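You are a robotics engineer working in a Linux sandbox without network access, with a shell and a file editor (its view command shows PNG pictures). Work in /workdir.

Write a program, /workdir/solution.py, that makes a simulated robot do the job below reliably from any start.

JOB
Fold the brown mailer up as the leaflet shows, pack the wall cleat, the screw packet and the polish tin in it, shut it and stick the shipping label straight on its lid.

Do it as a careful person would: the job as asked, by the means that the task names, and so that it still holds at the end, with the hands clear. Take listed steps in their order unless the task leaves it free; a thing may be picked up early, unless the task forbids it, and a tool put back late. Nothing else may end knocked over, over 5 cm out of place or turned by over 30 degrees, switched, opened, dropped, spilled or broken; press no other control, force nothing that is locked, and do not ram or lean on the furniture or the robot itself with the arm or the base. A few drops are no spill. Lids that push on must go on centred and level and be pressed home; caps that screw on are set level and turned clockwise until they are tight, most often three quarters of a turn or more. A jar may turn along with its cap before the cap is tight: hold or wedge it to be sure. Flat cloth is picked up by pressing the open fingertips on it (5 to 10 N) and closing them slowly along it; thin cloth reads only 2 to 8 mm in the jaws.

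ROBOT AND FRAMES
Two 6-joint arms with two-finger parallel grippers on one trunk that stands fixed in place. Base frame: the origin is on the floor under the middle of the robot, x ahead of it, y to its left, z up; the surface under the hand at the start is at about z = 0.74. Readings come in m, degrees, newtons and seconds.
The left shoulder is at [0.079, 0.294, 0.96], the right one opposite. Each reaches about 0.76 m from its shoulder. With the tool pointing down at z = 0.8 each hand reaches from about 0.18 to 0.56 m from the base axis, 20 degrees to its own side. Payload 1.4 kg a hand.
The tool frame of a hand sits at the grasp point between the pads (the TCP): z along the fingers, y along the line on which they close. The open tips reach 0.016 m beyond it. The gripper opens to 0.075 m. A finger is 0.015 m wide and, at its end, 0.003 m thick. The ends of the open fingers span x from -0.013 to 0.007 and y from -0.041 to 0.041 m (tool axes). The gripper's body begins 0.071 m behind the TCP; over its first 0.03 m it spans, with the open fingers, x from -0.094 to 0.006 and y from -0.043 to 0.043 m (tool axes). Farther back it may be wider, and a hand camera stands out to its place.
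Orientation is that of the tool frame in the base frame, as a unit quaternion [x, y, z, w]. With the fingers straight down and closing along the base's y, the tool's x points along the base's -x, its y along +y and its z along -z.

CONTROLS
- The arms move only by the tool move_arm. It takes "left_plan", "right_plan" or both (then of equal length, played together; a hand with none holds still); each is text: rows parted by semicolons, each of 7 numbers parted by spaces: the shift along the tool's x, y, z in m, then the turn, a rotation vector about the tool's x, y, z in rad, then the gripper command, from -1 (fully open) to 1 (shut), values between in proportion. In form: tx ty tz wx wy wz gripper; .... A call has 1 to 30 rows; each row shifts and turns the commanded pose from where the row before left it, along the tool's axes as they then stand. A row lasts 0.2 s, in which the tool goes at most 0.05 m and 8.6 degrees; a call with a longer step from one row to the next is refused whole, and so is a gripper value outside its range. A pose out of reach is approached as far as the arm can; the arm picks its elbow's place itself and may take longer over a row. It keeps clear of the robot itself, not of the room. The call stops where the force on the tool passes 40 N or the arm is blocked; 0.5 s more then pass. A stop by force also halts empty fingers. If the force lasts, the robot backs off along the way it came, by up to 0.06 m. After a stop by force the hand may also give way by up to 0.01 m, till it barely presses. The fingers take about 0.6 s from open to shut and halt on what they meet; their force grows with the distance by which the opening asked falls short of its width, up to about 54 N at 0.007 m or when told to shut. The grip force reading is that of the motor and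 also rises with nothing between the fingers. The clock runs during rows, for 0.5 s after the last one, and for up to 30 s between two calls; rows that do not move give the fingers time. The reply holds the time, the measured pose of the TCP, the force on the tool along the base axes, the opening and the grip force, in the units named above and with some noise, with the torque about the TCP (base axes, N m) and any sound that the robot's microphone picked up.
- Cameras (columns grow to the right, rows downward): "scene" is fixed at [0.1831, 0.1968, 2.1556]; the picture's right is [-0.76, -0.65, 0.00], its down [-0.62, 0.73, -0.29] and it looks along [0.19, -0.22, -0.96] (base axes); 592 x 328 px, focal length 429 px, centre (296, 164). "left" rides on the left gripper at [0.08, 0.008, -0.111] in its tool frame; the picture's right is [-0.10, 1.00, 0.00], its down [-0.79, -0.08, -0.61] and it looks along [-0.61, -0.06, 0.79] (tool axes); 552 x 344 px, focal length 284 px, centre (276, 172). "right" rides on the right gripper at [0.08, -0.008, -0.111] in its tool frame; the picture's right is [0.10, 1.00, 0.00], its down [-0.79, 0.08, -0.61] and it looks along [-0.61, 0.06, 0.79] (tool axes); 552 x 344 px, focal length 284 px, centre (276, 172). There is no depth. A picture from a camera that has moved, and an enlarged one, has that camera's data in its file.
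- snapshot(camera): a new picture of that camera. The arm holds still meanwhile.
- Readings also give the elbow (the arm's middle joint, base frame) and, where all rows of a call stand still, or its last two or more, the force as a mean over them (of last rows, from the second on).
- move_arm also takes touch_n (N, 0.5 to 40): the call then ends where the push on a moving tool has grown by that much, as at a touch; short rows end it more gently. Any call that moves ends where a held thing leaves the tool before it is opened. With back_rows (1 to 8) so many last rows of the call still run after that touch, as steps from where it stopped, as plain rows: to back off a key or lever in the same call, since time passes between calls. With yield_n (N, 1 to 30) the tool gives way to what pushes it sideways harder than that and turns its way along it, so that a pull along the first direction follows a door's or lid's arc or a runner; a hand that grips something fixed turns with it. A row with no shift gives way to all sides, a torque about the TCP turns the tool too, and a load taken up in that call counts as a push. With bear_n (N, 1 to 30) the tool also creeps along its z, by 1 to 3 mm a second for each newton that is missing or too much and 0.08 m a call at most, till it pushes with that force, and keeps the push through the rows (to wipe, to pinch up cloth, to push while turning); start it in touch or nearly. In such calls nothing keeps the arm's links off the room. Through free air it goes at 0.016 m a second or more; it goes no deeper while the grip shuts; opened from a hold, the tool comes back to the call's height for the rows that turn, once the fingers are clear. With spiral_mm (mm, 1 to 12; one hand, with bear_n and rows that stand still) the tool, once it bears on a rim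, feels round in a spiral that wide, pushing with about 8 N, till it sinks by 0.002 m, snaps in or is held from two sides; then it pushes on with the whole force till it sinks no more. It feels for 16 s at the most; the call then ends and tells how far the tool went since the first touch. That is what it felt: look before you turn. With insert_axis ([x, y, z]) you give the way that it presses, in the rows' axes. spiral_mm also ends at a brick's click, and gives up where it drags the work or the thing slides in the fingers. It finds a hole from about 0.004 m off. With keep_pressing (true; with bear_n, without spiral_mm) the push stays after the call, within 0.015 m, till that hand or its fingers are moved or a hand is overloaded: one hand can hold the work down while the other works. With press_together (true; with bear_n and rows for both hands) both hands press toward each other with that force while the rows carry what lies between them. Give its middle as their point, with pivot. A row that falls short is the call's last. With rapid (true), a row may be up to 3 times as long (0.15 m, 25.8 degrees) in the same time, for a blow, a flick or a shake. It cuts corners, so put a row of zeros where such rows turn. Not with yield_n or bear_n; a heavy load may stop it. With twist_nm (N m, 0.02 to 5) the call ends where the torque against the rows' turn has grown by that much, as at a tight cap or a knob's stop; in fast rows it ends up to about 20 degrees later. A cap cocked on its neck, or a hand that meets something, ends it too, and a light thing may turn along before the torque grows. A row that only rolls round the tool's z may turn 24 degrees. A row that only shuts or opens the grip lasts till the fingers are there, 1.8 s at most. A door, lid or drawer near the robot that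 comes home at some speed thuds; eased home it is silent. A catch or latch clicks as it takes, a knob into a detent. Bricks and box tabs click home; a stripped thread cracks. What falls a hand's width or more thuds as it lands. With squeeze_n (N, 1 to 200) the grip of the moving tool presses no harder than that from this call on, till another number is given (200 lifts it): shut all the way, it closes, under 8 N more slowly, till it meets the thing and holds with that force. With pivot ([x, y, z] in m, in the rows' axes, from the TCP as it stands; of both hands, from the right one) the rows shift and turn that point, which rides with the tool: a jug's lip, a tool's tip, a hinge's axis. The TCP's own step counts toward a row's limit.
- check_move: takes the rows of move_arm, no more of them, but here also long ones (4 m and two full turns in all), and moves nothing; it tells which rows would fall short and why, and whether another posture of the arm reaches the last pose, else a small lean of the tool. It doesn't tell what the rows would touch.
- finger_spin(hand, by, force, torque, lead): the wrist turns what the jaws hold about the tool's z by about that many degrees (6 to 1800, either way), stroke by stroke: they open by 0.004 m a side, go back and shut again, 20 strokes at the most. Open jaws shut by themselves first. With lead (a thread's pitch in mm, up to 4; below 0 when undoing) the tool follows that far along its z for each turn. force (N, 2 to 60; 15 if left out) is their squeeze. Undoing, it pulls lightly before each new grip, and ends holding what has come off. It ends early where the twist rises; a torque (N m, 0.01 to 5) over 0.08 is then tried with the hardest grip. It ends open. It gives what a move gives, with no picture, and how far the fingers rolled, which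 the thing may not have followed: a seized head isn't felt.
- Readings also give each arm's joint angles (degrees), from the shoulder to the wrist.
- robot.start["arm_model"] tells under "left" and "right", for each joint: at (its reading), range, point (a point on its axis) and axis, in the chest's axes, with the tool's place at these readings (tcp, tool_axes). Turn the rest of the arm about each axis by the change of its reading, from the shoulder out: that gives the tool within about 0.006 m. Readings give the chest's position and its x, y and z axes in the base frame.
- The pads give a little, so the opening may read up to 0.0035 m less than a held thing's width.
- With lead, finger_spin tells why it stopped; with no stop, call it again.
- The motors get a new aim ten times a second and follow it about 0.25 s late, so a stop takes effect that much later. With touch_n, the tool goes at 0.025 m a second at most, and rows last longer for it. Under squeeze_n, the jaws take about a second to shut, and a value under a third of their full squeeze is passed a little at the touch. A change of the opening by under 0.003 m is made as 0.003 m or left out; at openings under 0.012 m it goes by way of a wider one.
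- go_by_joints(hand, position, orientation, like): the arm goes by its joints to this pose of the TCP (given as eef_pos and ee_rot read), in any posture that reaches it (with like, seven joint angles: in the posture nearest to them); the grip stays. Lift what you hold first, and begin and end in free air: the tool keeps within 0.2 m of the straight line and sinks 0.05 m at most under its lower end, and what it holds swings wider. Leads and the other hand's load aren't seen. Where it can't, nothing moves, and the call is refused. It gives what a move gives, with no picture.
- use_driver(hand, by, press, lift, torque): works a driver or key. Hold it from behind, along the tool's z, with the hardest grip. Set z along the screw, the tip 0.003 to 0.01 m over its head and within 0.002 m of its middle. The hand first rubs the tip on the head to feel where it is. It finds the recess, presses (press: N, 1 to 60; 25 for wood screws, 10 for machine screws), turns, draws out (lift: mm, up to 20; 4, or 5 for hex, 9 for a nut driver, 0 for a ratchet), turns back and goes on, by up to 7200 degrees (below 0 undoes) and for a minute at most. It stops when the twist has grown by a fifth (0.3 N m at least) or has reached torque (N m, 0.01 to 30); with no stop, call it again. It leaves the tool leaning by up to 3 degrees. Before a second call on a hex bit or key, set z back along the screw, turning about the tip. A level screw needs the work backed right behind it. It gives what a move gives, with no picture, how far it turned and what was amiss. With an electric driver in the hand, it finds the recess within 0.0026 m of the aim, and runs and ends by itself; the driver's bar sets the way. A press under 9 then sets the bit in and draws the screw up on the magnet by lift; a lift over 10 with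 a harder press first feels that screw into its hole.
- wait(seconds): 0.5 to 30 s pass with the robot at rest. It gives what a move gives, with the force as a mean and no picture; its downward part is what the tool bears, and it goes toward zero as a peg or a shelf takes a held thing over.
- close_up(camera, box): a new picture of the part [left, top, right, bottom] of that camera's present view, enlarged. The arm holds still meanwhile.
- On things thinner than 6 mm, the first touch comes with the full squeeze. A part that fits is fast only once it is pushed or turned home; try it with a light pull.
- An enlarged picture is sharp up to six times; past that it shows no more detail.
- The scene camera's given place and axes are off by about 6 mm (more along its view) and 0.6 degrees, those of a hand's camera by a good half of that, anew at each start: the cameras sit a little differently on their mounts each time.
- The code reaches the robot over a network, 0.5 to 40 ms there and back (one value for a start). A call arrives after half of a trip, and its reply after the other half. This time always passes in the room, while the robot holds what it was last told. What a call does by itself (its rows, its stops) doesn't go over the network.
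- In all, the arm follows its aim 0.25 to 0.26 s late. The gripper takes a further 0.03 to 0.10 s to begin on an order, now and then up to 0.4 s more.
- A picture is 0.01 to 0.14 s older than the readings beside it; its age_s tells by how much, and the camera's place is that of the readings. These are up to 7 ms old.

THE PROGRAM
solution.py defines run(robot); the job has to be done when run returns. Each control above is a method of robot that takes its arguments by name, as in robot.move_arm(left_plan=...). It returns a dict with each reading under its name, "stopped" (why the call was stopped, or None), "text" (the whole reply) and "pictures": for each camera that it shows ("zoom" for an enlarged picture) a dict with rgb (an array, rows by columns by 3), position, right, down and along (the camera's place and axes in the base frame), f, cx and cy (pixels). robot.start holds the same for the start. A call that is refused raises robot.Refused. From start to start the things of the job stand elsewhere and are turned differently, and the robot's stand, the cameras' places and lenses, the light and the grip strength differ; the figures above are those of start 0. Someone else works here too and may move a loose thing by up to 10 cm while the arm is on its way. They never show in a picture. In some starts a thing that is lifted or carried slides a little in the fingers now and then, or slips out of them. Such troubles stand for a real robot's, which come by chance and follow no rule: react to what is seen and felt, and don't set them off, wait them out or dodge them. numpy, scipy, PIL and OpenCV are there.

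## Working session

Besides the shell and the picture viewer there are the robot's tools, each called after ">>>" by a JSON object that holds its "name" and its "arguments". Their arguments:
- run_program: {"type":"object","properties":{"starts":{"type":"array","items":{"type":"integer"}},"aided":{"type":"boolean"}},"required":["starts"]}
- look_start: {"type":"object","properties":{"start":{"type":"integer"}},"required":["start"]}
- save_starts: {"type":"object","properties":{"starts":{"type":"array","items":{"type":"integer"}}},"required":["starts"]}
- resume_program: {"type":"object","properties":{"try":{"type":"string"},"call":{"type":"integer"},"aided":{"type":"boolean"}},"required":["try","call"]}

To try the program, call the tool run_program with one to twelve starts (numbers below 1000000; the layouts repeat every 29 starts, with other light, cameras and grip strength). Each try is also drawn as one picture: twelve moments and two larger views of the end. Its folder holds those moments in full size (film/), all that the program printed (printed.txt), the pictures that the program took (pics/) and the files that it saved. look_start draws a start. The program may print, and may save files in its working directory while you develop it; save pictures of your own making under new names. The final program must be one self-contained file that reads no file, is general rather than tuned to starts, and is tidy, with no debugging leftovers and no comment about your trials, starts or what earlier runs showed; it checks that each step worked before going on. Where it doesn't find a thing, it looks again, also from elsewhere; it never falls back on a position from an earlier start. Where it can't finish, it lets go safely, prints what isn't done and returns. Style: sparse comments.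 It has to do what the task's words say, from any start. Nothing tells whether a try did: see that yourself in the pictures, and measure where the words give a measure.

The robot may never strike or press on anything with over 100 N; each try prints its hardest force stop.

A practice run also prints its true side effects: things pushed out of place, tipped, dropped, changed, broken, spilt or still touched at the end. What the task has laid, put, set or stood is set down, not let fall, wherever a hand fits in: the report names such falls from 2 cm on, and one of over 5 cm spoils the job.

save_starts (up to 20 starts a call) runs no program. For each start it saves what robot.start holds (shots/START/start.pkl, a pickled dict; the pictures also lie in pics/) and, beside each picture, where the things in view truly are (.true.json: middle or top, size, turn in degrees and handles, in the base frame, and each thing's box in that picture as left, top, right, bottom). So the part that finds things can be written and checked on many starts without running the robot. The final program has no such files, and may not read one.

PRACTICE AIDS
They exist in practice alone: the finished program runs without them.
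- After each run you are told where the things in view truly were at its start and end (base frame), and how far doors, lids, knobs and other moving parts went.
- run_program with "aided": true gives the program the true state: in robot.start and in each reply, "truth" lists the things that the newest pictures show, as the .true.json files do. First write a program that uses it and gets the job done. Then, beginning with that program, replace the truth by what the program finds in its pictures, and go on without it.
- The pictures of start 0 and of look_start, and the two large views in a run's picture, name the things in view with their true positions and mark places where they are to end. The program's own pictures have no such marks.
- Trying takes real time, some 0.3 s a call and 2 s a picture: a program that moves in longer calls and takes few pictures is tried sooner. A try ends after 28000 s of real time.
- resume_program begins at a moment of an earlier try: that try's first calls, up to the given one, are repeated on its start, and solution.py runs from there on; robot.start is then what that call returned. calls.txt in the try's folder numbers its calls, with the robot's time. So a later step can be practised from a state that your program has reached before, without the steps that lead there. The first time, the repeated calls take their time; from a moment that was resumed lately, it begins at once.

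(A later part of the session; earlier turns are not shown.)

>>> {"name": "run_program", "arguments": {"starts": [0,1,2,3,7,9,10,13,16,20], "aided": true}}

```text
start 0: the program ran to its end; ended at 184 s after 124 calls; force stops 1, the hardest at 40 N; side effects: none; picture: runs/094_start0/film.png
truly, at the start (base frame, m): brown mailer middle [0.421, -0.071, 0.741], turned -73.0 degrees; wall cleat middle [0.398, 0.234, 0.748], turned -96.0 degrees; brown mailer inside top [0.425, -0.07, 0.743], turned -73.0 degrees; screw packet middle [0.592, 0.203, 0.748], turned -143.0 degrees; polish tin middle [0.391, 0.313, 0.748], turned -163.0 degrees; shipping label middle [0.534, -0.397, 0.815], turned -81.0 degrees; brown mailer front wall middle [0.325, -0.099, 0.741], turned to 0.0 degrees (shut 90.0, open 0.0); brown mailer left inner wall middle [0.36, 0.133, 0.741], turned to 0.0 degrees (shut 90.0, open 0.0); brown mailer left wall top middle [0.371, 0.098, 0.741], turned to 0.0 degrees (shut 90.0, open 0.0); brown mailer right front ear middle [0.364, -0.223, 0.741], turned to -0.0 degrees (shut 90.0, open 0.0); brown mailer left outer wall middle [0.381, 0.061, 0.741], turned to 0.0 degrees (shut 90.0, open 0.0); brown mailer left front ear middle [0.289, 0.025, 0.741], turned to -0.0 degrees (shut 90.0, open 0.0); brown mailer right outer wall middle [0.461, -0.203, 0.741], turned to 0.0 degrees (shut 90.0, open 0.0); brown mailer left back ear middle [0.478, 0.081, 0.741], turned to 0.0 degrees (shut 90.0, open 0.0); brown mailer right wall top middle [0.471, -0.239, 0.741], turned to 0.0 degrees (shut 90.0, open 0.0); brown mailer back wall middle [0.517, -0.042, 0.741], turned to -0.0 degrees (shut 90.0, open 0.0)
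truly, at the end (base frame, m): brown mailer middle [0.351, 0.002, 0.742], turned -85.0 degrees; wall cleat middle [0.415, 0.273, 0.748], turned -95.0 degrees; brown mailer inside top [0.355, 0.002, 0.743], turned -85.0 degrees; screw packet middle [0.592, 0.203, 0.748], turned -143.0 degrees; shipping label middle [0.534, -0.397, 0.815], turned -81.0 degrees; brown mailer left inner wall middle [0.333, 0.215, 0.742], turned to 0.2 degrees (shut 90.0, open 0.0); brown mailer right inner wall middle [0.369, -0.21, 0.742], turned to 0.2 degrees (shut 90.0, open 0.0); brown mailer left wall top middle [0.337, 0.177, 0.742], turned to -0.1 degrees (shut 90.0, open 0.0); brown mailer right wall top middle [0.366, -0.173, 0.742], turned to 0.3 degrees (shut 90.0, open 0.0); brown mailer right front ear middle [0.263, -0.135, 0.742], turned to 0.1 degrees (shut 90.0, open 0.0); brown mailer left outer wall middle [0.34, 0.14, 0.742], turned to 0.0 degrees (shut 90.0, open 0.0); brown mailer left front ear middle [0.242, 0.123, 0.741], turned to -0.0 degrees (shut 90.0, open 0.0); brown mailer right outer wall middle [0.362, -0.135, 0.742], turned to -0.0 degrees (shut 90.0, open 0.0); brown mailer left back ear middle [0.439, 0.139, 0.742], turned to 0.1 degrees (shut 90.0, open 0.0); brown mailer right back ear middle [0.46, -0.119, 0.742], turned to 0.1 degrees (shut 90.0, open 0.0); label feeder middle [0.567, -0.392, 0.777], turned -81.0 degrees
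truly, parts that move: brown mailer front wall turns from 90 (shut) to 0 (open) degrees: 0 at the start, 0 to 0.1 on the way, -0 at the end; brown mailer left inner wall turns from 90 (shut) to 0 (open) degrees: 0 at the start, 0 to 0.2 on the way, 0.2 at the end; brown mailer left wall top turns from 90 (shut) to 0 (open) degrees: 0 at the start, -0.2 to 0 on the way, -0.1 at the end; brown mailer right front ear turns from 90 (shut) to 0 (open) degrees: -0 at the start, -0 to 0.1 on the way, 0.1 at the end; brown mailer left outer wall turns from 90 (shut) to 0 (open) degrees: 0 at the start, 0 to 0 on the way, 0 at the end; brown mailer left front ear turns from 90 (shut) to 0 (open) degrees: -0 at the start, -0 to -0 on the way, -0 at the end; brown mailer right outer wall turns from 90 (shut) to 0 (open) degrees: 0 at the start, 0 to 0.1 on the way, -0 at the end; brown mailer left back ear turns from 90 (shut) to 0 (open) degrees: 0 at the start, 0 to 0.1 on the way, 0.1 at the end

start 1: the program ran to its end; ended at 189 s after 123 calls; force stops 1, the hardest at 40 N; side effects: none; picture: runs/094_start1/film.png
truly, at the start (base frame, m): brown mailer middle [0.402, 0.041, 0.741], turned -125.0 degrees; wall cleat middle [0.414, 0.364, 0.748], turned 1.0 degrees; brown mailer inside top [0.405, 0.038, 0.743], turned -125.0 degrees; screw packet middle [0.501, 0.396, 0.748], turned -149.0 degrees; polish tin middle [0.586, 0.308, 0.748], turned 84.0 degrees; shipping label middle [0.479, -0.401, 0.815], turned -53.0 degrees; brown mailer right front ear middle [0.246, -0.009, 0.741], turned to -0.0 degrees (shut 90.0, open 0.0); brown mailer right outer wall middle [0.322, -0.072, 0.741], turned to 0.0 degrees (shut 90.0, open 0.0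); brown mailer right wall top middle [0.301, -0.104, 0.741], turned to 0.0 degrees (shut 90.0, open 0.0); brown mailer right inner wall middle [0.279, -0.134, 0.741], turned to 0.0 degrees (shut 90.0, open 0.0); brown mailer left front ear middle [0.395, 0.203, 0.741], turned to -0.0 degrees (shut 90.0, open 0.0); brown mailer front wall middle [0.32, 0.098, 0.741], turned to 0.0 degrees (shut 90.0, open 0.0); brown mailer right back ear middle [0.408, -0.122, 0.741], turned to 0.0 degrees (shut 90.0, open 0.0); brown mailer left wall top middle [0.502, 0.185, 0.741], turned to 0.0 degrees (shut 90.0, open 0.0); brown mailer left inner wall middle [0.524, 0.215, 0.741], turned to 0.0 degrees (shut 90.0, open 0.0); brown mailer left outer wall middle [0.481, 0.154, 0.741], turned to 0.0 degrees (shut 90.0, open 0.0)
truly, at the end (base frame, m): brown mailer middle [0.354, 0.0, 0.742], turned -97.0 degrees; wall cleat middle [0.414, 0.364, 0.748], turned 1.0 degrees; brown mailer inside top [0.358, 0.0, 0.743], turned -97.0 degrees; screw packet middle [0.501, 0.396, 0.748], turned -149.0 degrees; polish tin middle [0.586, 0.308, 0.748], turned 84.0 degrees; shipping label middle [0.479, -0.401, 0.815], turned -53.0 degrees; brown mailer right inner wall middle [0.327, -0.211, 0.742], turned to 0.1 degrees (shut 90.0, open 0.0); brown mailer left inner wall middle [0.382, 0.212, 0.742], turned to 0.1 degrees (shut 90.0, open 0.0); brown mailer right wall top middle [0.332, -0.174, 0.742], turned to -0.1 degrees (shut 90.0, open 0.0); brown mailer left wall top middle [0.377, 0.175, 0.742], turned to -0.1 degrees (shut 90.0, open 0.0); brown mailer left front ear middle [0.273, 0.142, 0.742], turned to 0.2 degrees (shut 90.0, open 0.0); brown mailer right outer wall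 middle [0.337, -0.136, 0.742], turned to 0.0 degrees (shut 90.0, open 0.0); brown mailer left outer wall middle [0.372, 0.137, 0.742], turned to 0.0 degrees (shut 90.0, open 0.0); label feeder middle [0.505, -0.381, 0.777], turned -53.0 degrees; brown mailer right front ear middle [0.24, -0.115, 0.742], turned to 0.0 degrees (shut 90.0, open 0.0); brown mailer right back ear middle [0.436, -0.141, 0.742], turned to 0.0 degrees (shut 90.0, open 0.0)
truly, parts that move: brown mailer right front ear turns from 90 (shut) to 0 (open) degrees: -0 at the start, -0 to -0 on the way, 0 at the end; brown mailer right outer wall turns from 90 (shut) to 0 (open) degrees: 0 at the start, 0 to 0 on the way, 0 at the end; brown mailer right wall top turns from 90 (shut) to 0 (open) degrees: 0 at the start, -0.3 to 0 on the way, -0.1 at the end; brown mailer right inner wall turns from 90 (shut) to 0 (open) degrees: 0 at the start, 0 to 0.3 on the way, 0.1 at the end; brown mailer left front ear turns from 90 (shut) to 0 (open) degrees: -0 at the start, -0 to 0.2 on the way, 0.2 at the end; brown mailer front wall turns from 90 (shut) to 0 (open) degrees: 0 at the start, 0 to 0 on the way, -0 at the end; brown mailer right back ear turns from 90 (shut) to 0 (open) degrees: 0 at the start, 0 to 0 on the way, 0 at the end; brown mailer left wall top turns from 90 (shut) to 0 (open) degrees: 0 at the start, -0.3 to 0 on the way, -0.1 at the end

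start 2: the program ran to its end; ended at 189 s after 128 calls; force stops 1, the hardest at 40 N; side effects: none; picture: runs/094_start2/film.png
truly, at the start (base frame, m): brown mailer middle [0.412, -0.055, 0.741], turned -107.0 degrees; wall cleat middle [0.42, 0.284, 0.748], turned 93.0 degrees; brown mailer inside top [0.416, -0.056, 0.743], turned -107.0 degrees; screw packet middle [0.62, 0.156, 0.748], turned -73.0 degrees; polish tin middle [0.552, 0.317, 0.748], turned -98.0 degrees; shipping label middle [0.49, -0.423, 0.815], turned -54.0 degrees; brown mailer right front ear middle [0.28, -0.15, 0.741], turned to -0.0 degrees (shut 90.0, open 0.0); brown mailer right outer wall middle [0.372, -0.187, 0.741], turned to 0.0 degrees (shut 90.0, open 0.0); brown mailer right wall top middle [0.361, -0.223, 0.741], turned to 0.0 degrees (shut 90.0, open 0.0); brown mailer left front ear middle [0.355, 0.097, 0.741], turned to -0.0 degrees (shut 90.0, open 0.0); brown mailer front wall middle [0.317, -0.026, 0.741], turned to 0.0 degrees (shut 90.0, open 0.0); brown mailer right inner wall middle [0.35, -0.259, 0.741], turned to 0.0 degrees (shut 90.0, open 0.0); brown mailer left inner wall middle [0.474, 0.149, 0.741], turned to 0.0 degrees (shut 90.0, open 0.0); brown mailer left wall top middle [0.463, 0.113, 0.741], turned to 0.0 degrees (shut 90.0, open 0.0); brown mailer left outer wall middle [0.452, 0.077, 0.741], turned to 0.0 degrees (shut 90.0, open 0.0); brown mailer right back ear middle [0.469, -0.208, 0.741], turned to 0.0 degrees (shut 90.0, open 0.0)
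truly, at the end (base frame, m): brown mailer middle [0.346, 0.011, 0.742], turned -95.0 degrees; wall cleat middle [0.421, 0.286, 0.748], turned 91.0 degrees; brown mailer inside top [0.35, 0.011, 0.743], turned -95.0 degrees; screw packet middle [0.619, 0.179, 0.748], turned -104.0 degrees; polish tin middle [0.552, 0.317, 0.748], turned -98.0 degrees; shipping label middle [0.49, -0.423, 0.815], turned -54.0 degrees; brown mailer right inner wall middle [0.329, -0.201, 0.742], turned to 0.1 degrees (shut 90.0, open 0.0); brown mailer left inner wall middle [0.362, 0.224, 0.742], turned to 0.1 degrees (shut 90.0, open 0.0); brown mailer left wall top middle [0.359, 0.186, 0.742], turned to -0.1 degrees (shut 90.0, open 0.0); brown mailer right wall top middle [0.332, -0.164, 0.742], turned to -0.0 degrees (shut 90.0, open 0.0); brown mailer left front ear middle [0.257, 0.148, 0.742], turned to 0.0 degrees (shut 90.0, open 0.0); brown mailer left outer wall middle [0.356, 0.149, 0.742], turned to 0.0 degrees (shut 90.0, open 0.0); brown mailer right outer wall middle [0.335, -0.126, 0.742], turned to -0.0 degrees (shut 90.0, open 0.0); brown mailer right front ear middle [0.237, -0.11, 0.742], turned to 0.0 degrees (shut 90.0, open 0.0); label feeder middle [0.517, -0.404, 0.777], turned -54.0 degrees; brown mailer right back ear middle [0.434, -0.126, 0.742], turned to 0.1 degrees (shut 90.0, open 0.0)
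truly, parts that move: brown mailer right front ear turns from 90 (shut) to 0 (open) degrees: -0 at the start, -0 to -0 on the way, 0 at the end; brown mailer right outer wall turns from 90 (shut) to 0 (open) degrees: 0 at the start, 0 to 0 on the way, -0 at the end; brown mailer right wall top turns from 90 (shut) to 0 (open) degrees: 0 at the start, -0.3 to 0.1 on the way, -0 at the end; brown mailer left front ear turns from 90 (shut) to 0 (open) degrees: -0 at the start, -0 to -0 on the way, 0 at the end; brown mailer front wall turns from 90 (shut) to 0 (open) degrees: 0 at the start, 0 to 0.1 on the way, 0.1 at the end; brown mailer right inner wall turns from 90 (shut) to 0 (open) degrees: 0 at the start, 0 to 0.3 on the way, 0.1 at the end; brown mailer left inner wall turns from 90 (shut) to 0 (open) degrees: 0 at the start, 0 to 0.4 on the way, 0.1 at the end; brown mailer left wall top turns from 90 (shut) to 0 (open) degrees: 0 at the start, -0.3 to 0 on the way, -0.1 at the end

start 3: the program ran to its end; ended at 177 s after 126 calls; force stops 0; side effects: none; picture: runs/094_start3/film.png
truly, at the start (base frame, m): brown mailer middle [0.435, -0.114, 0.741], turned -63.0 degrees; wall cleat middle [0.419, 0.179, 0.748], turned -112.0 degrees; brown mailer inside top [0.438, -0.112, 0.743], turned -63.0 degrees; screw packet middle [0.418, 0.289, 0.748], turned 111.0 degrees; polish tin middle [0.552, 0.193, 0.748], turned 167.0 degrees; shipping label middle [0.434, -0.47, 0.815], turned -103.0 degrees; brown mailer front wall middle [0.346, -0.159, 0.741], turned to 0.0 degrees (shut 90.0, open 0.0); brown mailer right front ear middle [0.406, -0.274, 0.741], turned to -0.0 degrees (shut 90.0, open 0.0); brown mailer right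 outer wall middle [0.498, -0.236, 0.741], turned to 0.0 degrees (shut 90.0, open 0.0); brown mailer right wall top middle [0.515, -0.27, 0.741], turned to 0.0 degrees (shut 90.0, open 0.0); brown mailer left front ear middle [0.288, -0.044, 0.741], turned to -0.0 degrees (shut 90.0, open 0.0); brown mailer right inner wall middle [0.532, -0.303, 0.741], turned to 0.0 degrees (shut 90.0, open 0.0); brown mailer back wall middle [0.524, -0.068, 0.741], turned to -0.0 degrees (shut 90.0, open 0.0); brown mailer right back ear middle [0.582, -0.184, 0.741], turned to 0.0 degrees (shut 90.0, open 0.0); brown mailer left outer wall middle [0.372, 0.009, 0.741], turned to 0.0 degrees (shut 90.0, open 0.0); brown mailer left wall top middle [0.354, 0.043, 0.741], turned to 0.0 degrees (shut 90.0, open 0.0)
truly, at the end (base frame, m): brown mailer middle [0.351, -0.019, 0.741], turned -92.0 degrees; wall cleat middle [0.448, 0.249, 0.748], turned -92.0 degrees; brown mailer inside top [0.355, -0.019, 0.743], turned -92.0 degrees; screw packet middle [0.421, 0.302, 0.748], turned 98.0 degrees; polish tin middle [0.552, 0.193, 0.748], turned 167.0 degrees; shipping label middle [0.434, -0.47, 0.815], turned -103.0 degrees; brown mailer right inner wall middle [0.344, -0.232, 0.742], turned to 0.1 degrees (shut 90.0, open 0.0); brown mailer right wall top middle [0.345, -0.195, 0.742], turned to -0.1 degrees (shut 90.0, open 0.0); brown mailer left inner wall middle [0.357, 0.194, 0.742], turned to 0.2 degrees (shut 90.0, open 0.0); brown mailer right front ear middle [0.248, -0.146, 0.741], turned to 0.0 degrees (shut 90.0, open 0.0); brown mailer right outer wall middle [0.347, -0.157, 0.742], turned to 0.0 degrees (shut 90.0, open 0.0); brown mailer left wall top middle [0.356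, 0.156, 0.742], turned to -0.2 degrees (shut 90.0, open 0.0); brown mailer left front ear middle [0.256, 0.113, 0.742], turned to 0.1 degrees (shut 90.0, open 0.0); brown mailer left outer wall middle [0.355, 0.119, 0.742], turned to 0.0 degrees (shut 90.0, open 0.0); label feeder middle [0.466, -0.477, 0.777], turned -103.0 degrees; brown mailer right back ear middle [0.445, -0.152, 0.742], turned to 0.0 degrees (shut 90.0, open 0.0)
truly, parts that move: brown mailer front wall turns from 90 (shut) to 0 (open) degrees: 0 at the start, 0 to 0 on the way, -0 at the end; brown mailer right front ear turns from 90 (shut) to 0 (open) degrees: -0 at the start, -0 to 0.1 on the way, 0 at the end; brown mailer right outer wall turns from 90 (shut) to 0 (open) degrees: 0 at the start, 0 to 0.1 on the way, 0 at the end; brown mailer right wall top turns from 90 (shut) to 0 (open) degrees: 0 at the start, -0.5 to 0 on the way, -0.1 at the end; brown mailer left front ear turns from 90 (shut) to 0 (open) degrees: -0 at the start, -0 to 0.1 on the way, 0.1 at the end; brown mailer right inner wall turns from 90 (shut) to 0 (open) degrees: 0 at the start, 0 to 0.6 on the way, 0.1 at the end; brown mailer back wall turns from 90 (shut) to 0 (open) degrees: -0 at the start, -0 to -0 on the way, 0 at the end; brown mailer right back ear turns from 90 (shut) to 0 (open) degrees: 0 at the start, -0.1 to 0.1 on the way, 0 at the end

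start 7: the program ran to its end; ended at 198 s after 134 calls; force stops 2, the hardest at 40 N; side effects: none; picture: runs/094_start7/film.png
truly, at the start (base frame, m): brown mailer middle [0.376, -0.009, 0.741], turned -108.0 degrees; wall cleat middle [0.611, 0.212, 0.748], turned 127.0 degrees; brown mailer inside top [0.38, -0.01, 0.743], turned -108.0 degrees; screw packet middle [0.474, 0.35, 0.748], turned 19.0 degrees; polish tin middle [0.328, 0.372, 0.748], turned 16.0 degrees; shipping label middle [0.447, -0.383, 0.815], turned -107.0 degrees; brown mailer right outer wall middle [0.333, -0.14, 0.741], turned to 0.0 degrees (shut 90.0, open 0.0); brown mailer right front ear middle [0.242, -0.101, 0.741], turned to -0.0 degrees (shut 90.0, open 0.0); brown mailer right wall top middle [0.321, -0.176, 0.741], turned to 0.0 degrees (shut 90.0, open 0.0); brown mailer front wall middle [0.281, 0.022, 0.741], turned to 0.0 degrees (shut 90.0, open 0.0); brown mailer right inner wall middle [0.31, -0.212, 0.741], turned to 0.0 degrees (shut 90.0, open 0.0); brown mailer right back ear middle [0.43, -0.163, 0.741], turned to 0.0 degrees (shut 90.0, open 0.0); brown mailer back wall middle [0.471, -0.04, 0.741], turned to -0.0 degrees (shut 90.0, open 0.0); brown mailer left front ear middle [0.323, 0.145, 0.741], turned to -0.0 degrees (shut 90.0, open 0.0); brown mailer left inner wall middle [0.443, 0.193, 0.741], turned to 0.0 degrees (shut 90.0, open 0.0); brown mailer left wall top middle [0.431, 0.158, 0.741], turned to 0.0 degrees (shut 90.0, open 0.0)
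truly, at the end (base frame, m): brown mailer middle [0.357, 0.006, 0.741], turned -97.0 degrees; wall cleat middle [0.611, 0.212, 0.748], turned 127.0 degrees; brown mailer inside top [0.361, 0.006, 0.743], turned -97.0 degrees; screw packet middle [0.474, 0.35, 0.748], turned 19.0 degrees; polish tin middle [0.328, 0.372, 0.748], turned 16.0 degrees; shipping label middle [0.447, -0.383, 0.815], turned -107.0 degrees; brown mailer right inner wall middle [0.332, -0.205, 0.742], turned to 0.2 degrees (shut 90.0, open 0.0); brown mailer left inner wall middle [0.382, 0.218, 0.742], turned to 0.1 degrees (shut 90.0, open 0.0); brown mailer right wall top middle [0.336, -0.168, 0.742], turned to -0.1 degrees (shut 90.0, open 0.0); brown mailer left wall top middle [0.378, 0.181, 0.742], turned to -0.1 degrees (shut 90.0, open 0.0); brown mailer left front ear middle [0.275, 0.147, 0.742], turned to 0.0 degrees (shut 90.0, open 0.0); label feeder middle [0.479, -0.392, 0.777], turned -107.0 degrees; brown mailer right outer wall middle [0.341, -0.131, 0.742], turned to 0.0 degrees (shut 90.0, open 0.0); brown mailer left outer wall middle [0.374, 0.143, 0.742], turned to 0.0 degrees (shut 90.0, open 0.0); brown mailer right front ear middle [0.244, -0.11, 0.742], turned to 0.0 degrees (shut 90.0, open 0.0); brown mailer right back ear middle [0.44, -0.134, 0.742], turned to 0.1 degrees (shut 90.0, open 0.0)
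truly, parts that move: brown mailer right outer wall turns from 90 (shut) to 0 (open) degrees: 0 at the start, 0 to 0 on the way, 0 at the end; brown mailer right front ear turns from 90 (shut) to 0 (open) degrees: -0 at the start, -0 to -0 on the way, 0 at the end; brown mailer right wall top turns from 90 (shut) to 0 (open) degrees: 0 at the start, -0.5 to 0 on the way, -0.1 at the end; brown mailer front wall turns from 90 (shut) to 0 (open) degrees: 0 at the start, 0 to 0.1 on the way, 0.1 at the end; brown mailer right inner wall turns from 90 (shut) to 0 (open) degrees: 0 at the start, 0 to 0.4 on the way, 0.2 at the end; brown mailer right back ear turns from 90 (shut) to 0 (open) degrees: 0 at the start, 0 to 0.1 on the way, 0.1 at the end; brown mailer back wall turns from 90 (shut) to 0 (open) degrees: -0 at the start, -0 to -0 on the way, -0 at the end; brown mailer left front ear turns from 90 (shut) to 0 (open) degrees: -0 at the start, -0 to -0 on the way, 0 at the end

start 9: the program ran to its end; ended at 181 s after 122 calls; force stops 1, the hardest at 40 N; side effects: none; picture: runs/094_start9/film.png
truly, at the start (base frame, m): brown mailer middle [0.383, -0.011, 0.741], turned -97.0 degrees; wall cleat middle [0.359, 0.33, 0.748], turned -104.0 degrees; brown mailer inside top [0.387, -0.011, 0.743], turned -97.0 degrees; screw packet middle [0.615, 0.358, 0.748], turned 31.0 degrees; polish tin middle [0.493, 0.355, 0.748], turned -54.0 degrees; shipping label middle [0.331, -0.395, 0.815], turned -73.0 degrees; brown mailer right front ear middle [0.269, -0.127, 0.741], turned to -0.0 degrees (shut 90.0, open 0.0); brown mailer right outer wall middle [0.366, -0.148, 0.741], turned to 0.0 degrees (shut 90.0, open 0.0);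 brown mailer front wall middle [0.284, 0.001, 0.741], turned to 0.0 degrees (shut 90.0, open 0.0); brown mailer right wall top middle [0.361, -0.185, 0.741], turned to 0.0 degrees (shut 90.0, open 0.0); brown mailer right inner wall middle [0.357, -0.222, 0.741], turned to 0.0 degrees (shut 90.0, open 0.0); brown mailer right back ear middle [0.465, -0.152, 0.741], turned to 0.0 degrees (shut 90.0, open 0.0); brown mailer back wall middle [0.482, -0.023, 0.741], turned to -0.0 degrees (shut 90.0, open 0.0); brown mailer left front ear middle [0.301, 0.13, 0.741], turned to -0.0 degrees (shut 90.0, open 0.0); brown mailer left outer wall middle [0.4, 0.126, 0.741], turned to 0.0 degrees (shut 90.0, open 0.0); brown mailer right lid wing middle [0.566, -0.153, 0.741], turned to 0.0 degrees (shut 90.0, open 0.0)
truly, at the end (base frame, m): brown mailer middle [0.341, 0.0, 0.742], turned -97.0 degrees; wall cleat middle [0.359, 0.33, 0.748], turned -104.0 degrees; brown mailer inside top [0.345, -0.001, 0.743], turned -97.0 degrees; screw packet middle [0.615, 0.358, 0.748], turned 31.0 degrees; polish tin middle [0.493, 0.355, 0.748], turned -54.0 degrees; shipping label middle [0.331, -0.395, 0.815], turned -73.0 degrees; label feeder middle [0.363, -0.385, 0.777], turned -73.0 degrees; brown mailer right inner wall middle [0.314, -0.212, 0.742], turned to 0.1 degrees (shut 90.0, open 0.0); brown mailer left inner wall middle [0.369, 0.211, 0.742], turned to 0.1 degrees (shut 90.0, open 0.0); brown mailer right wall top middle [0.318, -0.175, 0.742], turned to -0.1 degrees (shut 90.0, open 0.0); brown mailer left wall top middle [0.364, 0.174, 0.742], turned to -0.1 degrees (shut 90.0, open 0.0); brown mailer left front ear middle [0.26, 0.141, 0.742], turned to 0.0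 degrees (shut 90.0, open 0.0); brown mailer right outer wall middle [0.323, -0.137, 0.742], turned to 0.0 degrees (shut 90.0, open 0.0); brown mailer left outer wall middle [0.359, 0.137, 0.742], turned to 0.0 degrees (shut 90.0, open 0.0); brown mailer right front ear middle [0.227, -0.116, 0.742], turned to 0.0 degrees (shut 90.0, open 0.0); brown mailer right back ear middle [0.422, -0.141, 0.742], turned to 0.1 degrees (shut 90.0, open 0.0)
truly, parts that move: brown mailer right front ear turns from 90 (shut) to 0 (open) degrees: -0 at the start, -0 to -0 on the way, 0 at the end; brown mailer right outer wall turns from 90 (shut) to 0 (open) degrees: 0 at the start, 0 to 0.1 on the way, 0 at the end; brown mailer front wall turns from 90 (shut) to 0 (open) degrees: 0 at the start, 0 to 0 on the way, -0 at the end; brown mailer right wall top turns from 90 (shut) to 0 (open) degrees: 0 at the start, -0.4 to 0 on the way, -0.1 at the end; brown mailer right inner wall turns from 90 (shut) to 0 (open) degrees: 0 at the start, 0 to 0.4 on the way, 0.1 at the end; brown mailer right back ear turns from 90 (shut) to 0 (open) degrees: 0 at the start, 0 to 0.1 on the way, 0.1 at the end; brown mailer back wall turns from 90 (shut) to 0 (open) degrees: -0 at the start, -0 to -0 on the way, -0 at the end; brown mailer left front ear turns from 90 (shut) to 0 (open) degrees: -0 at the start, -0 to -0 on the way, 0 at the end

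start 10: the program ran to its end; ended at 185 s after 123 calls; force stops 1, the hardest at 40 N; side effects: none; picture: runs/094_start10/film.png
truly, at the start (base frame, m): brown mailer middle [0.388, 0.006, 0.741], turned -122.0 degrees; wall cleat middle [0.347, 0.298, 0.748], turned 88.0 degrees; brown mailer inside top [0.391, 0.004, 0.743], turned -122.0 degrees; screw packet middle [0.644, 0.172, 0.748], turned -167.0 degrees; polish tin middle [0.584, 0.317, 0.748], turned -95.0 degrees; shipping label middle [0.418, -0.39, 0.815], turned -94.0 degrees; brown mailer right outer wall middle [0.315, -0.111, 0.741], turned to 0.0 degrees (shut 90.0, open 0.0); brown mailer left front ear middle [0.372, 0.168, 0.741], turned to -0.0 degrees (shut 90.0, open 0.0); brown mailer right wall top middle [0.295, -0.143, 0.741], turned to 0.0 degrees (shut 90.0, open 0.0); brown mailer right inner wall middle [0.275, -0.175, 0.741], turned to 0.0 degrees (shut 90.0, open 0.0); brown mailer right front ear middle [0.235, -0.052, 0.741], turned to -0.0 degrees (shut 90.0, open 0.0); brown mailer right back ear middle [0.403, -0.156, 0.741], turned to 0.0 degrees (shut 90.0, open 0.0); brown mailer left outer wall middle [0.46, 0.123, 0.741], turned to 0.0 degrees (shut 90.0, open 0.0); brown mailer front wall middle [0.303, 0.059, 0.741], turned to 0.0 degrees (shut 90.0, open 0.0); brown mailer left wall top middle [0.48, 0.156, 0.741], turned to 0.0 degrees (shut 90.0, open 0.0); brown mailer left inner wall middle [0.5, 0.187, 0.741], turned to 0.0 degrees (shut 90.0, open 0.0)
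truly, at the end (base frame, m): brown mailer middle [0.358, 0.005, 0.742], turned -97.0 degrees; wall cleat middle [0.347, 0.298, 0.748], turned 88.0 degrees; brown mailer inside top [0.362, 0.004, 0.743], turned -97.0 degrees; screw packet middle [0.644, 0.172, 0.748], turned -167.0 degrees; polish tin middle [0.584, 0.317, 0.748], turned -95.0 degrees; shipping label middle [0.418, -0.39, 0.815], turned -94.0 degrees; brown mailer right inner wall middle [0.331, -0.207, 0.742], turned to 0.1 degrees (shut 90.0, open 0.0); brown mailer left inner wall middle [0.384, 0.216, 0.742], turned to 0.1 degrees (shut 90.0, open 0.0); label feeder middle [0.451, -0.392, 0.777], turned -94.0 degrees; brown mailer right wall top middle [0.336, -0.17, 0.742], turned to -0.1 degrees (shut 90.0, open 0.0); brown mailer left front ear middle [0.276, 0.145, 0.742], turned to 0.0 degrees (shut 90.0, open 0.0); brown mailer left wall top middle [0.38, 0.179, 0.742], turned to -0.1 degrees (shut 90.0, open 0.0); brown mailer left outer wall middle [0.375, 0.142, 0.742], turned to 0.0 degrees (shut 90.0, open 0.0); brown mailer right outer wall middle [0.341, -0.132, 0.742], turned to 0.0 degrees (shut 90.0, open 0.0); brown mailer right front ear middle [0.244, -0.112, 0.742], turned to 0.0 degrees (shut 90.0, open 0.0); brown mailer right back ear middle [0.44, -0.136, 0.742], turned to 0.0 degrees (shut 90.0, open 0.0)
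truly, parts that move: brown mailer right outer wall turns from 90 (shut) to 0 (open) degrees: 0 at the start, 0 to 0 on the way, 0 at the end; brown mailer left front ear turns from 90 (shut) to 0 (open) degrees: -0 at the start, -0 to 0.1 on the way, 0 at the end; brown mailer right wall top turns from 90 (shut) to 0 (open) degrees: 0 at the start, -0.3 to 0 on the way, -0.1 at the end; brown mailer right inner wall turns from 90 (shut) to 0 (open) degrees: 0 at the start, 0 to 0.4 on the way, 0.1 at the end; brown mailer right front ear turns from 90 (shut) to 0 (open) degrees: -0 at the start, -0 to -0 on the way, 0 at the end; brown mailer right back ear turns from 90 (shut) to 0 (open) degrees: 0 at the start, 0 to 0 on the way, 0 at the end; brown mailer left outer wall turns from 90 (shut) to 0 (open) degrees: 0 at the start, -0.1 to 0 on the way, 0 at the end; brown mailer front wall turns from 90 (shut) to 0 (open) degrees: 0 at the start, 0 to 0.1 on the way, 0.1 at the end

start 13: the program ran to its end; ended at 196 s after 129 calls; force stops 2, the hardest at 40 N; side effects: none; picture: runs/094_start13/film.png
truly, at the start (base frame, m): brown mailer middle [0.372, -0.091, 0.741], turned -102.0 degrees; wall cleat middle [0.335, 0.272, 0.748], turned -50.0 degrees; brown mailer inside top [0.376, -0.092, 0.743], turned -102.0 degrees; screw packet middle [0.613, 0.127, 0.748], turned 154.0 degrees; polish tin middle [0.507, 0.255, 0.748], turned -177.0 degrees; shipping label middle [0.498, -0.425, 0.815], turned -74.0 degrees; brown mailer left front ear middle [0.304, 0.057, 0.741], turned to -0.0 degrees (shut 90.0, open 0.0); brown mailer front wall middle [0.275, -0.069, 0.741], turned to 0.0 degrees (shut 90.0, open 0.0);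 brown mailer left wall top middle [0.41, 0.081, 0.741], turned to 0.0 degrees (shut 90.0, open 0.0); brown mailer right front ear middle [0.248, -0.196, 0.741], turned to -0.0 degrees (shut 90.0, open 0.0); brown mailer left inner wall middle [0.418, 0.117, 0.741], turned to 0.0 degrees (shut 90.0, open 0.0); brown mailer left outer wall middle [0.402, 0.044, 0.741], turned to 0.0 degrees (shut 90.0, open 0.0); brown mailer right outer wall middle [0.343, -0.225, 0.741], turned to 0.0 degrees (shut 90.0, open 0.0); brown mailer right wall top middle [0.334, -0.262, 0.741], turned to 0.0 degrees (shut 90.0, open 0.0); brown mailer back wall middle [0.47, -0.112, 0.741], turned to -0.0 degrees (shut 90.0, open 0.0); brown mailer right back ear middle [0.441, -0.238, 0.741], turned to 0.0 degrees (shut 90.0, open 0.0)
truly, at the end (base frame, m): brown mailer middle [0.337, -0.001, 0.742], turned -91.0 degrees; wall cleat middle [0.331, 0.293, 0.748], turned -65.0 degrees; brown mailer inside top [0.341, -0.001, 0.743], turned -91.0 degrees; screw packet middle [0.624, 0.146, 0.748], turned 159.0 degrees; polish tin middle [0.507, 0.255, 0.748], turned -177.0 degrees; shipping label middle [0.498, -0.425, 0.815], turned -74.0 degrees; brown mailer right inner wall middle [0.334, -0.214, 0.742], turned to 0.2 degrees (shut 90.0, open 0.0); brown mailer left inner wall middle [0.34, 0.212, 0.742], turned to 0.1 degrees (shut 90.0, open 0.0); brown mailer right wall top middle [0.335, -0.177, 0.742], turned to -0.1 degrees (shut 90.0, open 0.0); brown mailer left wall top middle [0.34, 0.175, 0.742], turned to -0.1 degrees (shut 90.0, open 0.0); brown mailer right outer wall middle [0.335, -0.139, 0.742], turned to -0.0 degrees (shut 90.0, open 0.0); brown mailer left front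 ear middle [0.24, 0.13, 0.742], turned to 0.0 degrees (shut 90.0, open 0.0); brown mailer right front ear middle [0.237, -0.129, 0.742], turned to 0.0 degrees (shut 90.0, open 0.0); brown mailer left outer wall middle [0.339, 0.137, 0.742], turned to 0.0 degrees (shut 90.0, open 0.0); brown mailer right back ear middle [0.434, -0.132, 0.742], turned to 0.0 degrees (shut 90.0, open 0.0); label feeder middle [0.53, -0.416, 0.777], turned -74.0 degrees
truly, parts that move: brown mailer left front ear turns from 90 (shut) to 0 (open) degrees: -0 at the start, -0 to 0.1 on the way, 0 at the end; brown mailer front wall turns from 90 (shut) to 0 (open) degrees: 0 at the start, 0 to 0.1 on the way, 0 at the end; brown mailer left wall top turns from 90 (shut) to 0 (open) degrees: 0 at the start, -0.2 to 0 on the way, -0.1 at the end; brown mailer right front ear turns from 90 (shut) to 0 (open) degrees: -0 at the start, -0 to -0 on the way, 0 at the end; brown mailer left inner wall turns from 90 (shut) to 0 (open) degrees: 0 at the start, 0 to 0.2 on the way, 0.1 at the end; brown mailer left outer wall turns from 90 (shut) to 0 (open) degrees: 0 at the start, -0.1 to 0 on the way, 0 at the end; brown mailer right outer wall turns from 90 (shut) to 0 (open) degrees: 0 at the start, 0 to 0.1 on the way, -0 at the end; brown mailer right wall top turns from 90 (shut) to 0 (open) degrees: 0 at the start, -0.3 to 0 on the way, -0.1 at the end

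start 16: the program ran to its end; ended at 183 s after 127 calls; force stops 1, the hardest at 40 N; side effects: none; picture: runs/094_start16/film.png
truly, at the start (base frame, m): brown mailer middle [0.359, -0.008, 0.741], turned -86.0 degrees; wall cleat middle [0.361, 0.336, 0.748], turned 73.0 degrees; brown mailer inside top [0.363, -0.008, 0.743], turned -86.0 degrees; screw packet middle [0.631, 0.23, 0.748], turned -30.0 degrees; polish tin middle [0.496, 0.379, 0.748], turned -11.0 degrees; shipping label middle [0.49, -0.328, 0.815], turned -81.0 degrees; brown mailer left inner wall middle [0.345, 0.204, 0.741], turned to 0.0 degrees (shut 90.0, open 0.0); brown mailer left wall top middle [0.347, 0.167, 0.741], turned to 0.0 degrees (shut 90.0, open 0.0); brown mailer left outer wall middle [0.35, 0.129, 0.741], turned to 0.0 degrees (shut 90.0, open 0.0); brown mailer left front ear middle [0.252, 0.114, 0.741], turned to -0.0 degrees (shut 90.0, open 0.0); brown mailer left back ear middle [0.449, 0.128, 0.741], turned to 0.0 degrees (shut 90.0, open 0.0); brown mailer right inner wall middle [0.373, -0.221, 0.741], turned to 0.0 degrees (shut 90.0, open 0.0); label feeder middle [0.522, -0.323, 0.777], turned -81.0 degrees; brown mailer left lid wing middle [0.55, 0.123, 0.741], turned to 0.0 degrees (shut 90.0, open 0.0); brown mailer front wall middle [0.26, -0.015, 0.741], turned to 0.0 degrees (shut 90.0, open 0.0); brown mailer right wall top middle [0.371, -0.184, 0.741], turned to 0.0 degrees (shut 90.0, open 0.0)
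truly, at the end (base frame, m): brown mailer middle [0.358, 0.02, 0.741], turned -85.0 degrees; wall cleat middle [0.361, 0.336, 0.748], turned 73.0 degrees; brown mailer inside top [0.362, 0.02, 0.743], turned -85.0 degrees; screw packet middle [0.631, 0.23, 0.748], turned -30.0 degrees; polish tin middle [0.496, 0.379, 0.748], turned -11.0 degrees; shipping label middle [0.49, -0.328, 0.815], turned -81.0 degrees; brown mailer left inner wall middle [0.339, 0.232, 0.742], turned to 0.1 degrees (shut 90.0, open 0.0); brown mailer left wall top middle [0.343, 0.195, 0.742], turned to -0.2 degrees (shut 90.0, open 0.0); brown mailer right inner wall middle [0.377, -0.192, 0.742], turned to 0.1 degrees (shut 90.0, open 0.0); brown mailer left outer wall middle [0.346, 0.157, 0.742], turned to 0.0 degrees (shut 90.0, open 0.0); brown mailer left front ear middle [0.248, 0.14, 0.742], turned to 0.0 degrees (shut 90.0, open 0.0); brown mailer right wall top middle [0.374, -0.155, 0.742], turned to -0.1 degrees (shut 90.0, open 0.0); brown mailer right front ear middle [0.271, -0.118, 0.742], turned to 0.0 degrees (shut 90.0, open 0.0); label feeder middle [0.522, -0.323, 0.777], turned -81.0 degrees; brown mailer right outer wall middle [0.37, -0.117, 0.742], turned to 0.0 degrees (shut 90.0, open 0.0); brown mailer left back ear middle [0.445, 0.158, 0.742], turned to 0.1 degrees (shut 90.0, open 0.0)
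truly, parts that move: brown mailer left inner wall turns from 90 (shut) to 0 (open) degrees: 0 at the start, 0 to 0.4 on the way, 0.1 at the end; brown mailer left wall top turns from 90 (shut) to 0 (open) degrees: 0 at the start, -0.4 to 0 on the way, -0.2 at the end; brown mailer left outer wall turns from 90 (shut) to 0 (open) degrees: 0 at the start, 0 to 0 on the way, 0 at the end; brown mailer left front ear turns from 90 (shut) to 0 (open) degrees: -0 at the start, -0 to -0 on the way, 0 at the end; brown mailer left back ear turns from 90 (shut) to 0 (open) degrees: 0 at the start, 0 to 0.1 on the way, 0.1 at the end; brown mailer right inner wall turns from 90 (shut) to 0 (open) degrees: 0 at the start, 0 to 0.4 on the way, 0.1 at the end; brown mailer left lid wing turns from 90 (shut) to 0 (open) degrees: 0 at the start, 0 to 0.1 on the way, 0.1 at the end; brown mailer front wall turns from 90 (shut) to 0 (open) degrees: 0 at the start, 0 to 0 on the way, 0 at the end

start 20: the program ran to its end; ended at 196 s after 131 calls; force stops 2, the hardest at 40 N; side effects: none; picture: runs/094_start20/film.png
truly, at the start (base frame, m): brown mailer middle [0.321, -0.055, 0.741], turned -95.0 degrees; wall cleat middle [0.297, 0.3, 0.748], turned -31.0 degrees; brown mailer inside top [0.325, -0.056, 0.743], turned -95.0 degrees; screw packet middle [0.604, 0.186, 0.748], turned -148.0 degrees; polish tin middle [0.421, 0.269, 0.748], turned 176.0 degrees; shipping label middle [0.31, -0.445, 0.815], turned -61.0 degrees; brown mailer left inner wall middle [0.339, 0.157, 0.741], turned to 0.0 degrees (shut 90.0, open 0.0); brown mailer left wall top middle [0.336, 0.12, 0.741], turned to 0.0 degrees (shut 90.0, open 0.0); brown mailer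 left outer wall middle [0.333, 0.082, 0.741], turned to 0.0 degrees (shut 90.0, open 0.0); brown mailer left back ear middle [0.43, 0.065, 0.741], turned to 0.0 degrees (shut 90.0, open 0.0); brown mailer right outer wall middle [0.309, -0.193, 0.741], turned to 0.0 degrees (shut 90.0, open 0.0); brown mailer back wall middle [0.421, -0.064, 0.741], turned to -0.0 degrees (shut 90.0, open 0.0); brown mailer left front ear middle [0.234, 0.082, 0.741], turned to -0.0 degrees (shut 90.0, open 0.0); brown mailer front wall middle [0.221, -0.047, 0.741], turned to 0.0 degrees (shut 90.0, open 0.0); brown mailer right back ear middle [0.408, -0.193, 0.741], turned to 0.0 degrees (shut 90.0, open 0.0); brown mailer right wall top middle [0.305, -0.231, 0.741], turned to 0.0 degrees (shut 90.0, open 0.0)
truly, at the end (base frame, m): brown mailer middle [0.35, 0.012, 0.742], turned -99.0 degrees; wall cleat middle [0.297, 0.3, 0.748], turned -31.0 degrees; brown mailer inside top [0.354, 0.011, 0.743], turned -99.0 degrees; screw packet middle [0.604, 0.186, 0.748], turned -148.0 degrees; polish tin middle [0.425, 0.278, 0.748], turned -178.0 degrees; shipping label middle [0.31, -0.445, 0.815], turned -61.0 degrees; label feeder middle [0.339, -0.429, 0.777], turned -61.0 degrees; brown mailer right inner wall middle [0.318, -0.199, 0.742], turned to 0.1 degrees (shut 90.0, open 0.0); brown mailer left inner wall middle [0.382, 0.223, 0.742], turned to 0.0 degrees (shut 90.0, open 0.0); brown mailer left front ear middle [0.272, 0.155, 0.742], turned to 0.0 degrees (shut 90.0, open 0.0); brown mailer right wall top middle [0.323, -0.162, 0.742], turned to -0.1 degrees (shut 90.0, open 0.0); brown mailer left wall top middle [0.376, 0.186, 0.742], turned to -0.0 degrees (shut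 90.0, open 0.0); brown mailer left outer wall middle [0.371, 0.148, 0.742], turned to 0.0 degrees (shut 90.0, open 0.0); brown mailer right outer wall middle [0.329, -0.124, 0.742], turned to 0.0 degrees (shut 90.0, open 0.0); brown mailer right front ear middle [0.233, -0.101, 0.742], turned to 0.0 degrees (shut 90.0, open 0.0); brown mailer right back ear middle [0.428, -0.131, 0.742], turned to 0.0 degrees (shut 90.0, open 0.0)
truly, parts that move: brown mailer left inner wall turns from 90 (shut) to 0 (open) degrees: 0 at the start, 0 to 0.4 on the way, 0 at the end; brown mailer left wall top turns from 90 (shut) to 0 (open) degrees: 0 at the start, -0.3 to 0 on the way, -0 at the end; brown mailer left outer wall turns from 90 (shut) to 0 (open) degrees: 0 at the start, 0 to 0 on the way, 0 at the end; brown mailer left back ear turns from 90 (shut) to 0 (open) degrees: 0 at the start, 0 to 0.1 on the way, 0 at the end; brown mailer right outer wall turns from 90 (shut) to 0 (open) degrees: 0 at the start, 0 to 0 on the way, 0 at the end; brown mailer back wall turns from 90 (shut) to 0 (open) degrees: -0 at the start, -0 to -0 on the way, -0 at the end; brown mailer left front ear turns from 90 (shut) to 0 (open) degrees: -0 at the start, -0 to -0 on the way, 0 at the end; brown mailer front wall turns from 90 (shut) to 0 (open) degrees: 0 at the start, 0 to 0.2 on the way, 0.1 at the end
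```

```bash
cd /workdir; grep -h "RES" runs/094_start*/log.txt | cut -d' ' -f3- | sed 's/ out / /; s/ lean / L/' | awk '{k=($5>0)?"F":"B"; print $1,$2,$3,k,$0}' | cut -d' ' -f1-4,8- | sort | cut -c1-90; grep -h -B1 -A1 STOPPED runs/094_start*/log.txt | grep -v "RES\|^--" | cut -c1-120 | head -9
```

```text
B 6 18 B l -0.75 L15 len 76 short 24 lag 12 F [5.8 2.6 9.9]
B 6 18 B l -0.85 L15 len 53 short 26 lag 26 F [ 6.8  3.5 11.5]
B 6 18 B r -0.46 L15 len 19 short 11 lag -5 F [ 4.2 -1.6  5.1]
B 6 18 B r -0.51 L15 len 83 short 16 lag -1 F [ 2.4 -1.5  6. ]
B 6 18 B r -0.67 L15 len 29 short 16 lag 2 F [ 5.6 -2.   6.6]
B 6 18 B r -0.75 L15 len 78 short 20 lag 10 F [ 4.9 -2.6  8. ]
B 6 18 B r -0.77 L3 len 78 short 14 lag 2 F [ 6.2 -1.2  7.7]
B 6 18 B r -0.78 L15 len 76 short 22 lag 11 F [ 3.1 -2.7  1.8]
B 6 18 B r -0.98 L15 len 50 short 17 lag 23 F [5.9 4.  8.9]
B 6 18 F l 0.63 L15 len 70 short 15 lag -19 F [-3.4 -0.2  1.1]
B 6 18 F l 0.73 L15 len 13 short 7 lag -14 F [-5.4 -1.4  7.2]
B 6 18 F l 0.73 L15 len 14 short 15 lag -18 F [-4.2  0.8  1.2]
B 6 18 F l 0.76 L15 len 48 short 11 lag -16 F [-4.4  0.1  3.2]
B 6 18 F l 0.79 L15 len 50 short 20 lag -15 F [-3.4  0.   3.2]
B 6 18 F l 0.80 L15 len 45 short 37 lag -9 F [-6.7 -0.7  8.7]
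B 6 18 F l 0.82 L15 len 66 short 41 lag -17 F [-4.9  0.4  2.7]
B 6 18 F l 0.85 L15 len 62 short 34 lag -17 F [-3.2  0.6  1.8]
B 6 18 F r 0.51 L15 len 30 short 17 lag -15 F [-3.2 -2.3  4.9]
B 6 18 F r 0.90 L15 len 30 short 23 lag -12 F [-5.7  0.2  7.8]
B 6 18 F r 0.90 L15 len 76 short 49 lag -16 F [-4.  -0.3  1.1]
B 9 24 B l -0.08 L15 len 128 short 7 lag -17 F [-4.2 -0.8  9.3]
B 9 24 B l -0.74 L15 len 69 short 17 lag 10 F [ 6.3  5.4 13.6]
B 9 24 B l -0.77 L15 len 73 short 19 lag 11 F [ 4.7  4.1 12.4]
B 9 24 B l -0.81 L15 len 76 short 19 lag 14 F [ 7.3  5.2 11.9]
B 9 24 B l -0.83 L15 len 59 short 21 lag 22 F [ 5.3 -4.7 14. ]
B 9 24 B l -0.84 L15 len 77 short 29 lag 16 F [ 5.6  4.  12.1]
B 9 24 B l -0.89 L15 len 84 short 27 lag 20 F [ 6.5  3.8 13.7]
B 9 24 B l -0.95 L15 len 134 short 52 lag 39 F [ 8.4  2.9 15.4]
B 9 24 B l -0.99 L15 len 174 short 63 lag 54 F [ 9.7  1.2 17.4]
B 9 24 B r -0.82 L15 len 71 short 27 lag 13 F [ 6.4 -3.9 11.3]
B 9 24 B r -0.90 L15 len 206 short 53 lag 52 F [ 9.9 -7.9 19.6]
B 9 24 F l 0.85 L15 len 80 short 57 lag -27 F [-4.5  0.6  8.2]
B 9 24 F r 0.74 L15 len 56 short 24 lag -14 F [-6.2 -1.5  5.3]
B 9 24 F r 0.83 L15 len 82 short 16 lag -12 F [-6.7 -1.9  7. ]
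B 9 24 F r 0.86 L15 len 71 short 28 lag -22 F [-4.6 -0.7  0.7]
B 9 24 F r 0.87 L15 len 80 short 48 lag -26 F [-4.1 -0.2  5.6]
B 9 24 F r 0.89 L15 len 91 short 57 lag -21 F [-4.9  0.1 15.5]
B 9 24 F r 0.91 L15 len 64 short 39 lag -11 F [-6.5 -4.5  9.6]
B 9 24 F r 0.93 L15 len 90 short 51 lag -22 F [-3.2 -1.2  2.5]
B 9 24 F r 0.93 L15 len 91 short 25 lag -13 F [-6.8 -1.9  9.9]
C 0 3 B l -0.88 L15 len 54 short 30 lag 13 F [ 6.5  3.2 11. ]
C 0 3 B r -0.33 L15 len 54 short 25 lag 15 F [ 4.6 -7.9 18.4]
C 0 3 B r -0.44 L15 len 60 short 19 lag 6 F [ 4.6 -3.9  9.6]
C 0 3 B r -0.58 L15 len 80 short 27 lag 11 F [ 6.1 -4.  11.4]
C 0 3 B r -0.66 L15 len 73 short 26 lag 14 F [ 6.7 -3.1 12. ]
C 0 3 B r -0.67 L15 len 79 short 29 lag 10 F [ 5.5 -4.3 12.2]
C 0 3 B r -0.70 L15 len 83 short 35 lag 16 F [ 6.3 -3.  12.1]
C 0 3 B r -0.84 L15 len 137 short 35 lag 14 F [ 7.4 -2.5 13.1]
C 0 3 B r -0.95 L15 len 28 short 5 lag 11 F [ 6.9  2.1 11.4]
C 0 3 F l 0.05 L15 len 99 short 19 lag -2 F [-5.3 -3.   8.4]
C 0 3 F l 0.38 L15 len 50 short 9 lag -1 F [-7.  -3.2 13.1]
C 0 3 F l 0.63 L15 len 52 short 12 lag 2 F [-8.5 -2.5 14.8]
C 0 3 F l 0.72 L15 len 74 short 14 lag 6 F [-6.6 -1.4 13. ]
C 0 3 F l 0.75 L15 len 80 short 21 lag 8 F [-8.1 -1.  13.5]
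C 0 3 F l 0.76 L15 len 79 short 33 lag 20 F [-9.  -2.2 17.6]
C 0 3 F l 0.78 L15 len 81 short 17 lag 6 F [-7.5 -0.3 13.1]
C 0 3 F l 0.83 L15 len 69 short 20 lag 8 F [-8.  -0.7 14.3]
C 0 3 F r 0.98 L15 len 6 short 0 lag 0 F [-8.  -1.4 13.3]
C 0.50 1 B l -0.66 L15 len 42 short 15 lag 4 F [ 4.9 -6.7  7.5]
C 0.50 1 B l -0.87 L15 len 37 short 14 lag 6 F [6.2 1.8 9.5]
C 0.50 1 B r -0.65 L15 len 16 short 16 lag 6 F [ 6.5 -3.8  9.6]
C 0.50 1 B r -0.71 L15 len 14 short 18 lag 8 F [ 2.9 -3.8 11.4]
C 0.50 1 B r -0.81 L15 len 17 short 27 lag 6 F [ 6.2 -2.7  8.9]
C 0.50 1 B r -0.90 L15 len 22 short 26 lag 10 F [ 6.4 -2.  10.1]
C 0.50 1 B r -0.90 L15 len 23 short 22 lag 8 F [ 6.  -2.7 10.6]
C 0.50 1 B r -0.99 L15 len 17 short 15 lag 5 F [7.  2.2 8.7]
C 0.50 1 F l 0.41 L15 len 88 short 19 lag 0 F [-6.3 -3.2 12.2]
C 0.50 1 F l 0.80 L15 len 37 short 34 lag 12 F [-9.5 -1.5 16. ]
C 0.50 1 F l 0.87 L15 len 42 short 22 lag 15 F [-9.8 -2.1 16.1]
C 0.50 1 F l 0.98 L15 len 22 short 26 lag 20 F [-11.8   0.   20. ]
C 0.50 1 F l 0.99 L15 len 16 short 28 lag 15 F [-8.5  3.9 17.8]
C 0.50 1 F l 0.99 L15 len 19 short 21 lag 15 F [-10.6   0.5  19.6]
C 0.50 1 F l 0.99 L15 len 9 short 19 lag -6 F [-6.7  1.   8.1]
C 0.50 1 F l 1.00 L15 len 38 short 37 lag 18 F [-9.3  3.3 16.1]
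C 0.50 1 F r 0.35 L15 len 72 short 19 lag 1 F [-0.6 -7.2 13.5]
C 0.50 1 F r 0.58 L15 len 17 short 9 lag 8 F [-4.2 -8.6 17.7]
C 0.50 1 F r 1.00 L15 len 29 short 10 lag 12 F [-9.9 -5.1 16.9]
C 0.50 1 F r 1.00 L15 len 53 short 27 lag 19 F [-10.6  -2.1  20.6]
C 1 0 B l -0.55 L15 len 87 short -1 lag -3 F [ 2.  -4.8  4.3]
C 1 0 B l -0.85 L15 len 78 short 36 lag 6 F [5.8 1.3 7.4]
C 1 0 B l -0.86 L15 len 93 short 36 lag 7 F [6.6 2.3 8.4]
C 1 0 B l -0.91 L15 len 64 short 32 lag 5 F [7.3 1.1 7.5]
C 1 0 B l -0.92 L15 len 104 short 48 lag 7 F [7.1 2.  9.9]
C 1 0 B l -0.93 L15 len 217 short 32 lag 11 F [ 6.5  3.4 12.1]
C 1 0 B l -0.96 L15 len 192 short 50 lag 8 F [6.1 1.1 9.7]
C 1 0 B r -0.07 L15 len 89 short 15 lag -4 F [ 2.2 -3.7 10.8]
C 1 0 B r -0.88 L15 len 63 short 23 lag -2 F [ 5.7 -2.6  6.4]
C 1 0 F l 0.64 L15 len 30 short 7 lag 4 F [-8.6 -1.6 13.9]
C 1 0 F r 0.50 L15 len 149 short 79 lag -20 F [-3.2 -0.1  0.9]
C 1 0 F r 0.75 L3 len 134 short 20 lag -5 F [-6.5 -0.3  7.2]
C 1 0 F r 0.84 L15 len 64 short 26 lag 18 F [-10.    1.   19.2]
C 1 0 F r 0.90 L15 len 72 short 23 lag 10 F [-8.1 -0.3 15. ]
C 1 0 F r 0.94 L15 len 41 short 22 lag 27 F [-11.3  -0.3  24. ]
C 1 0 F r 0.98 L15 len 42 short 22 lag 23 F [-11.8  -2.8  22.8]
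C 1 2 B r -0.98 L15 len 46 short 10 lag 12 F [ 7.1  2.9 10.6]
C 1 2 F l 0.73 L15 len 47 short 22 lag 22 F [-7.2 -3.8 21.4]
[82] steer -130 100 210 0 5 5 [353.5 -13.5] -77.0
  [91] STOPPED stopped in row 10 (right hand): the force on the tool passed its limit at 40 N (the readings are from aft
Looking again, as stopped in row 10 (right hand): the force on the tool passed its limit at 40 N (the readings are from 
[68] steer -122 205 210 0 5 5 [353.5 -13.5] -77.0
  [78] STOPPED stopped in row 8 (right hand): the force on the tool passed its limit at 40 N (the readings are from afte
Looking again, as stopped in row 8 (right hand): the force on the tool passed its limit at 40 N (the readings are from a
[67] steer -210 0 210 0 5 5 [353.5 -13.5] -77.0
  [77] STOPPED stopped in row 8 (right hand): the force on the tool passed its limit at 40 N (the readings are from afte
Looking again, as stopped in row 8 (right hand): the force on the tool passed its limit at 40 N (the readings are from a
```

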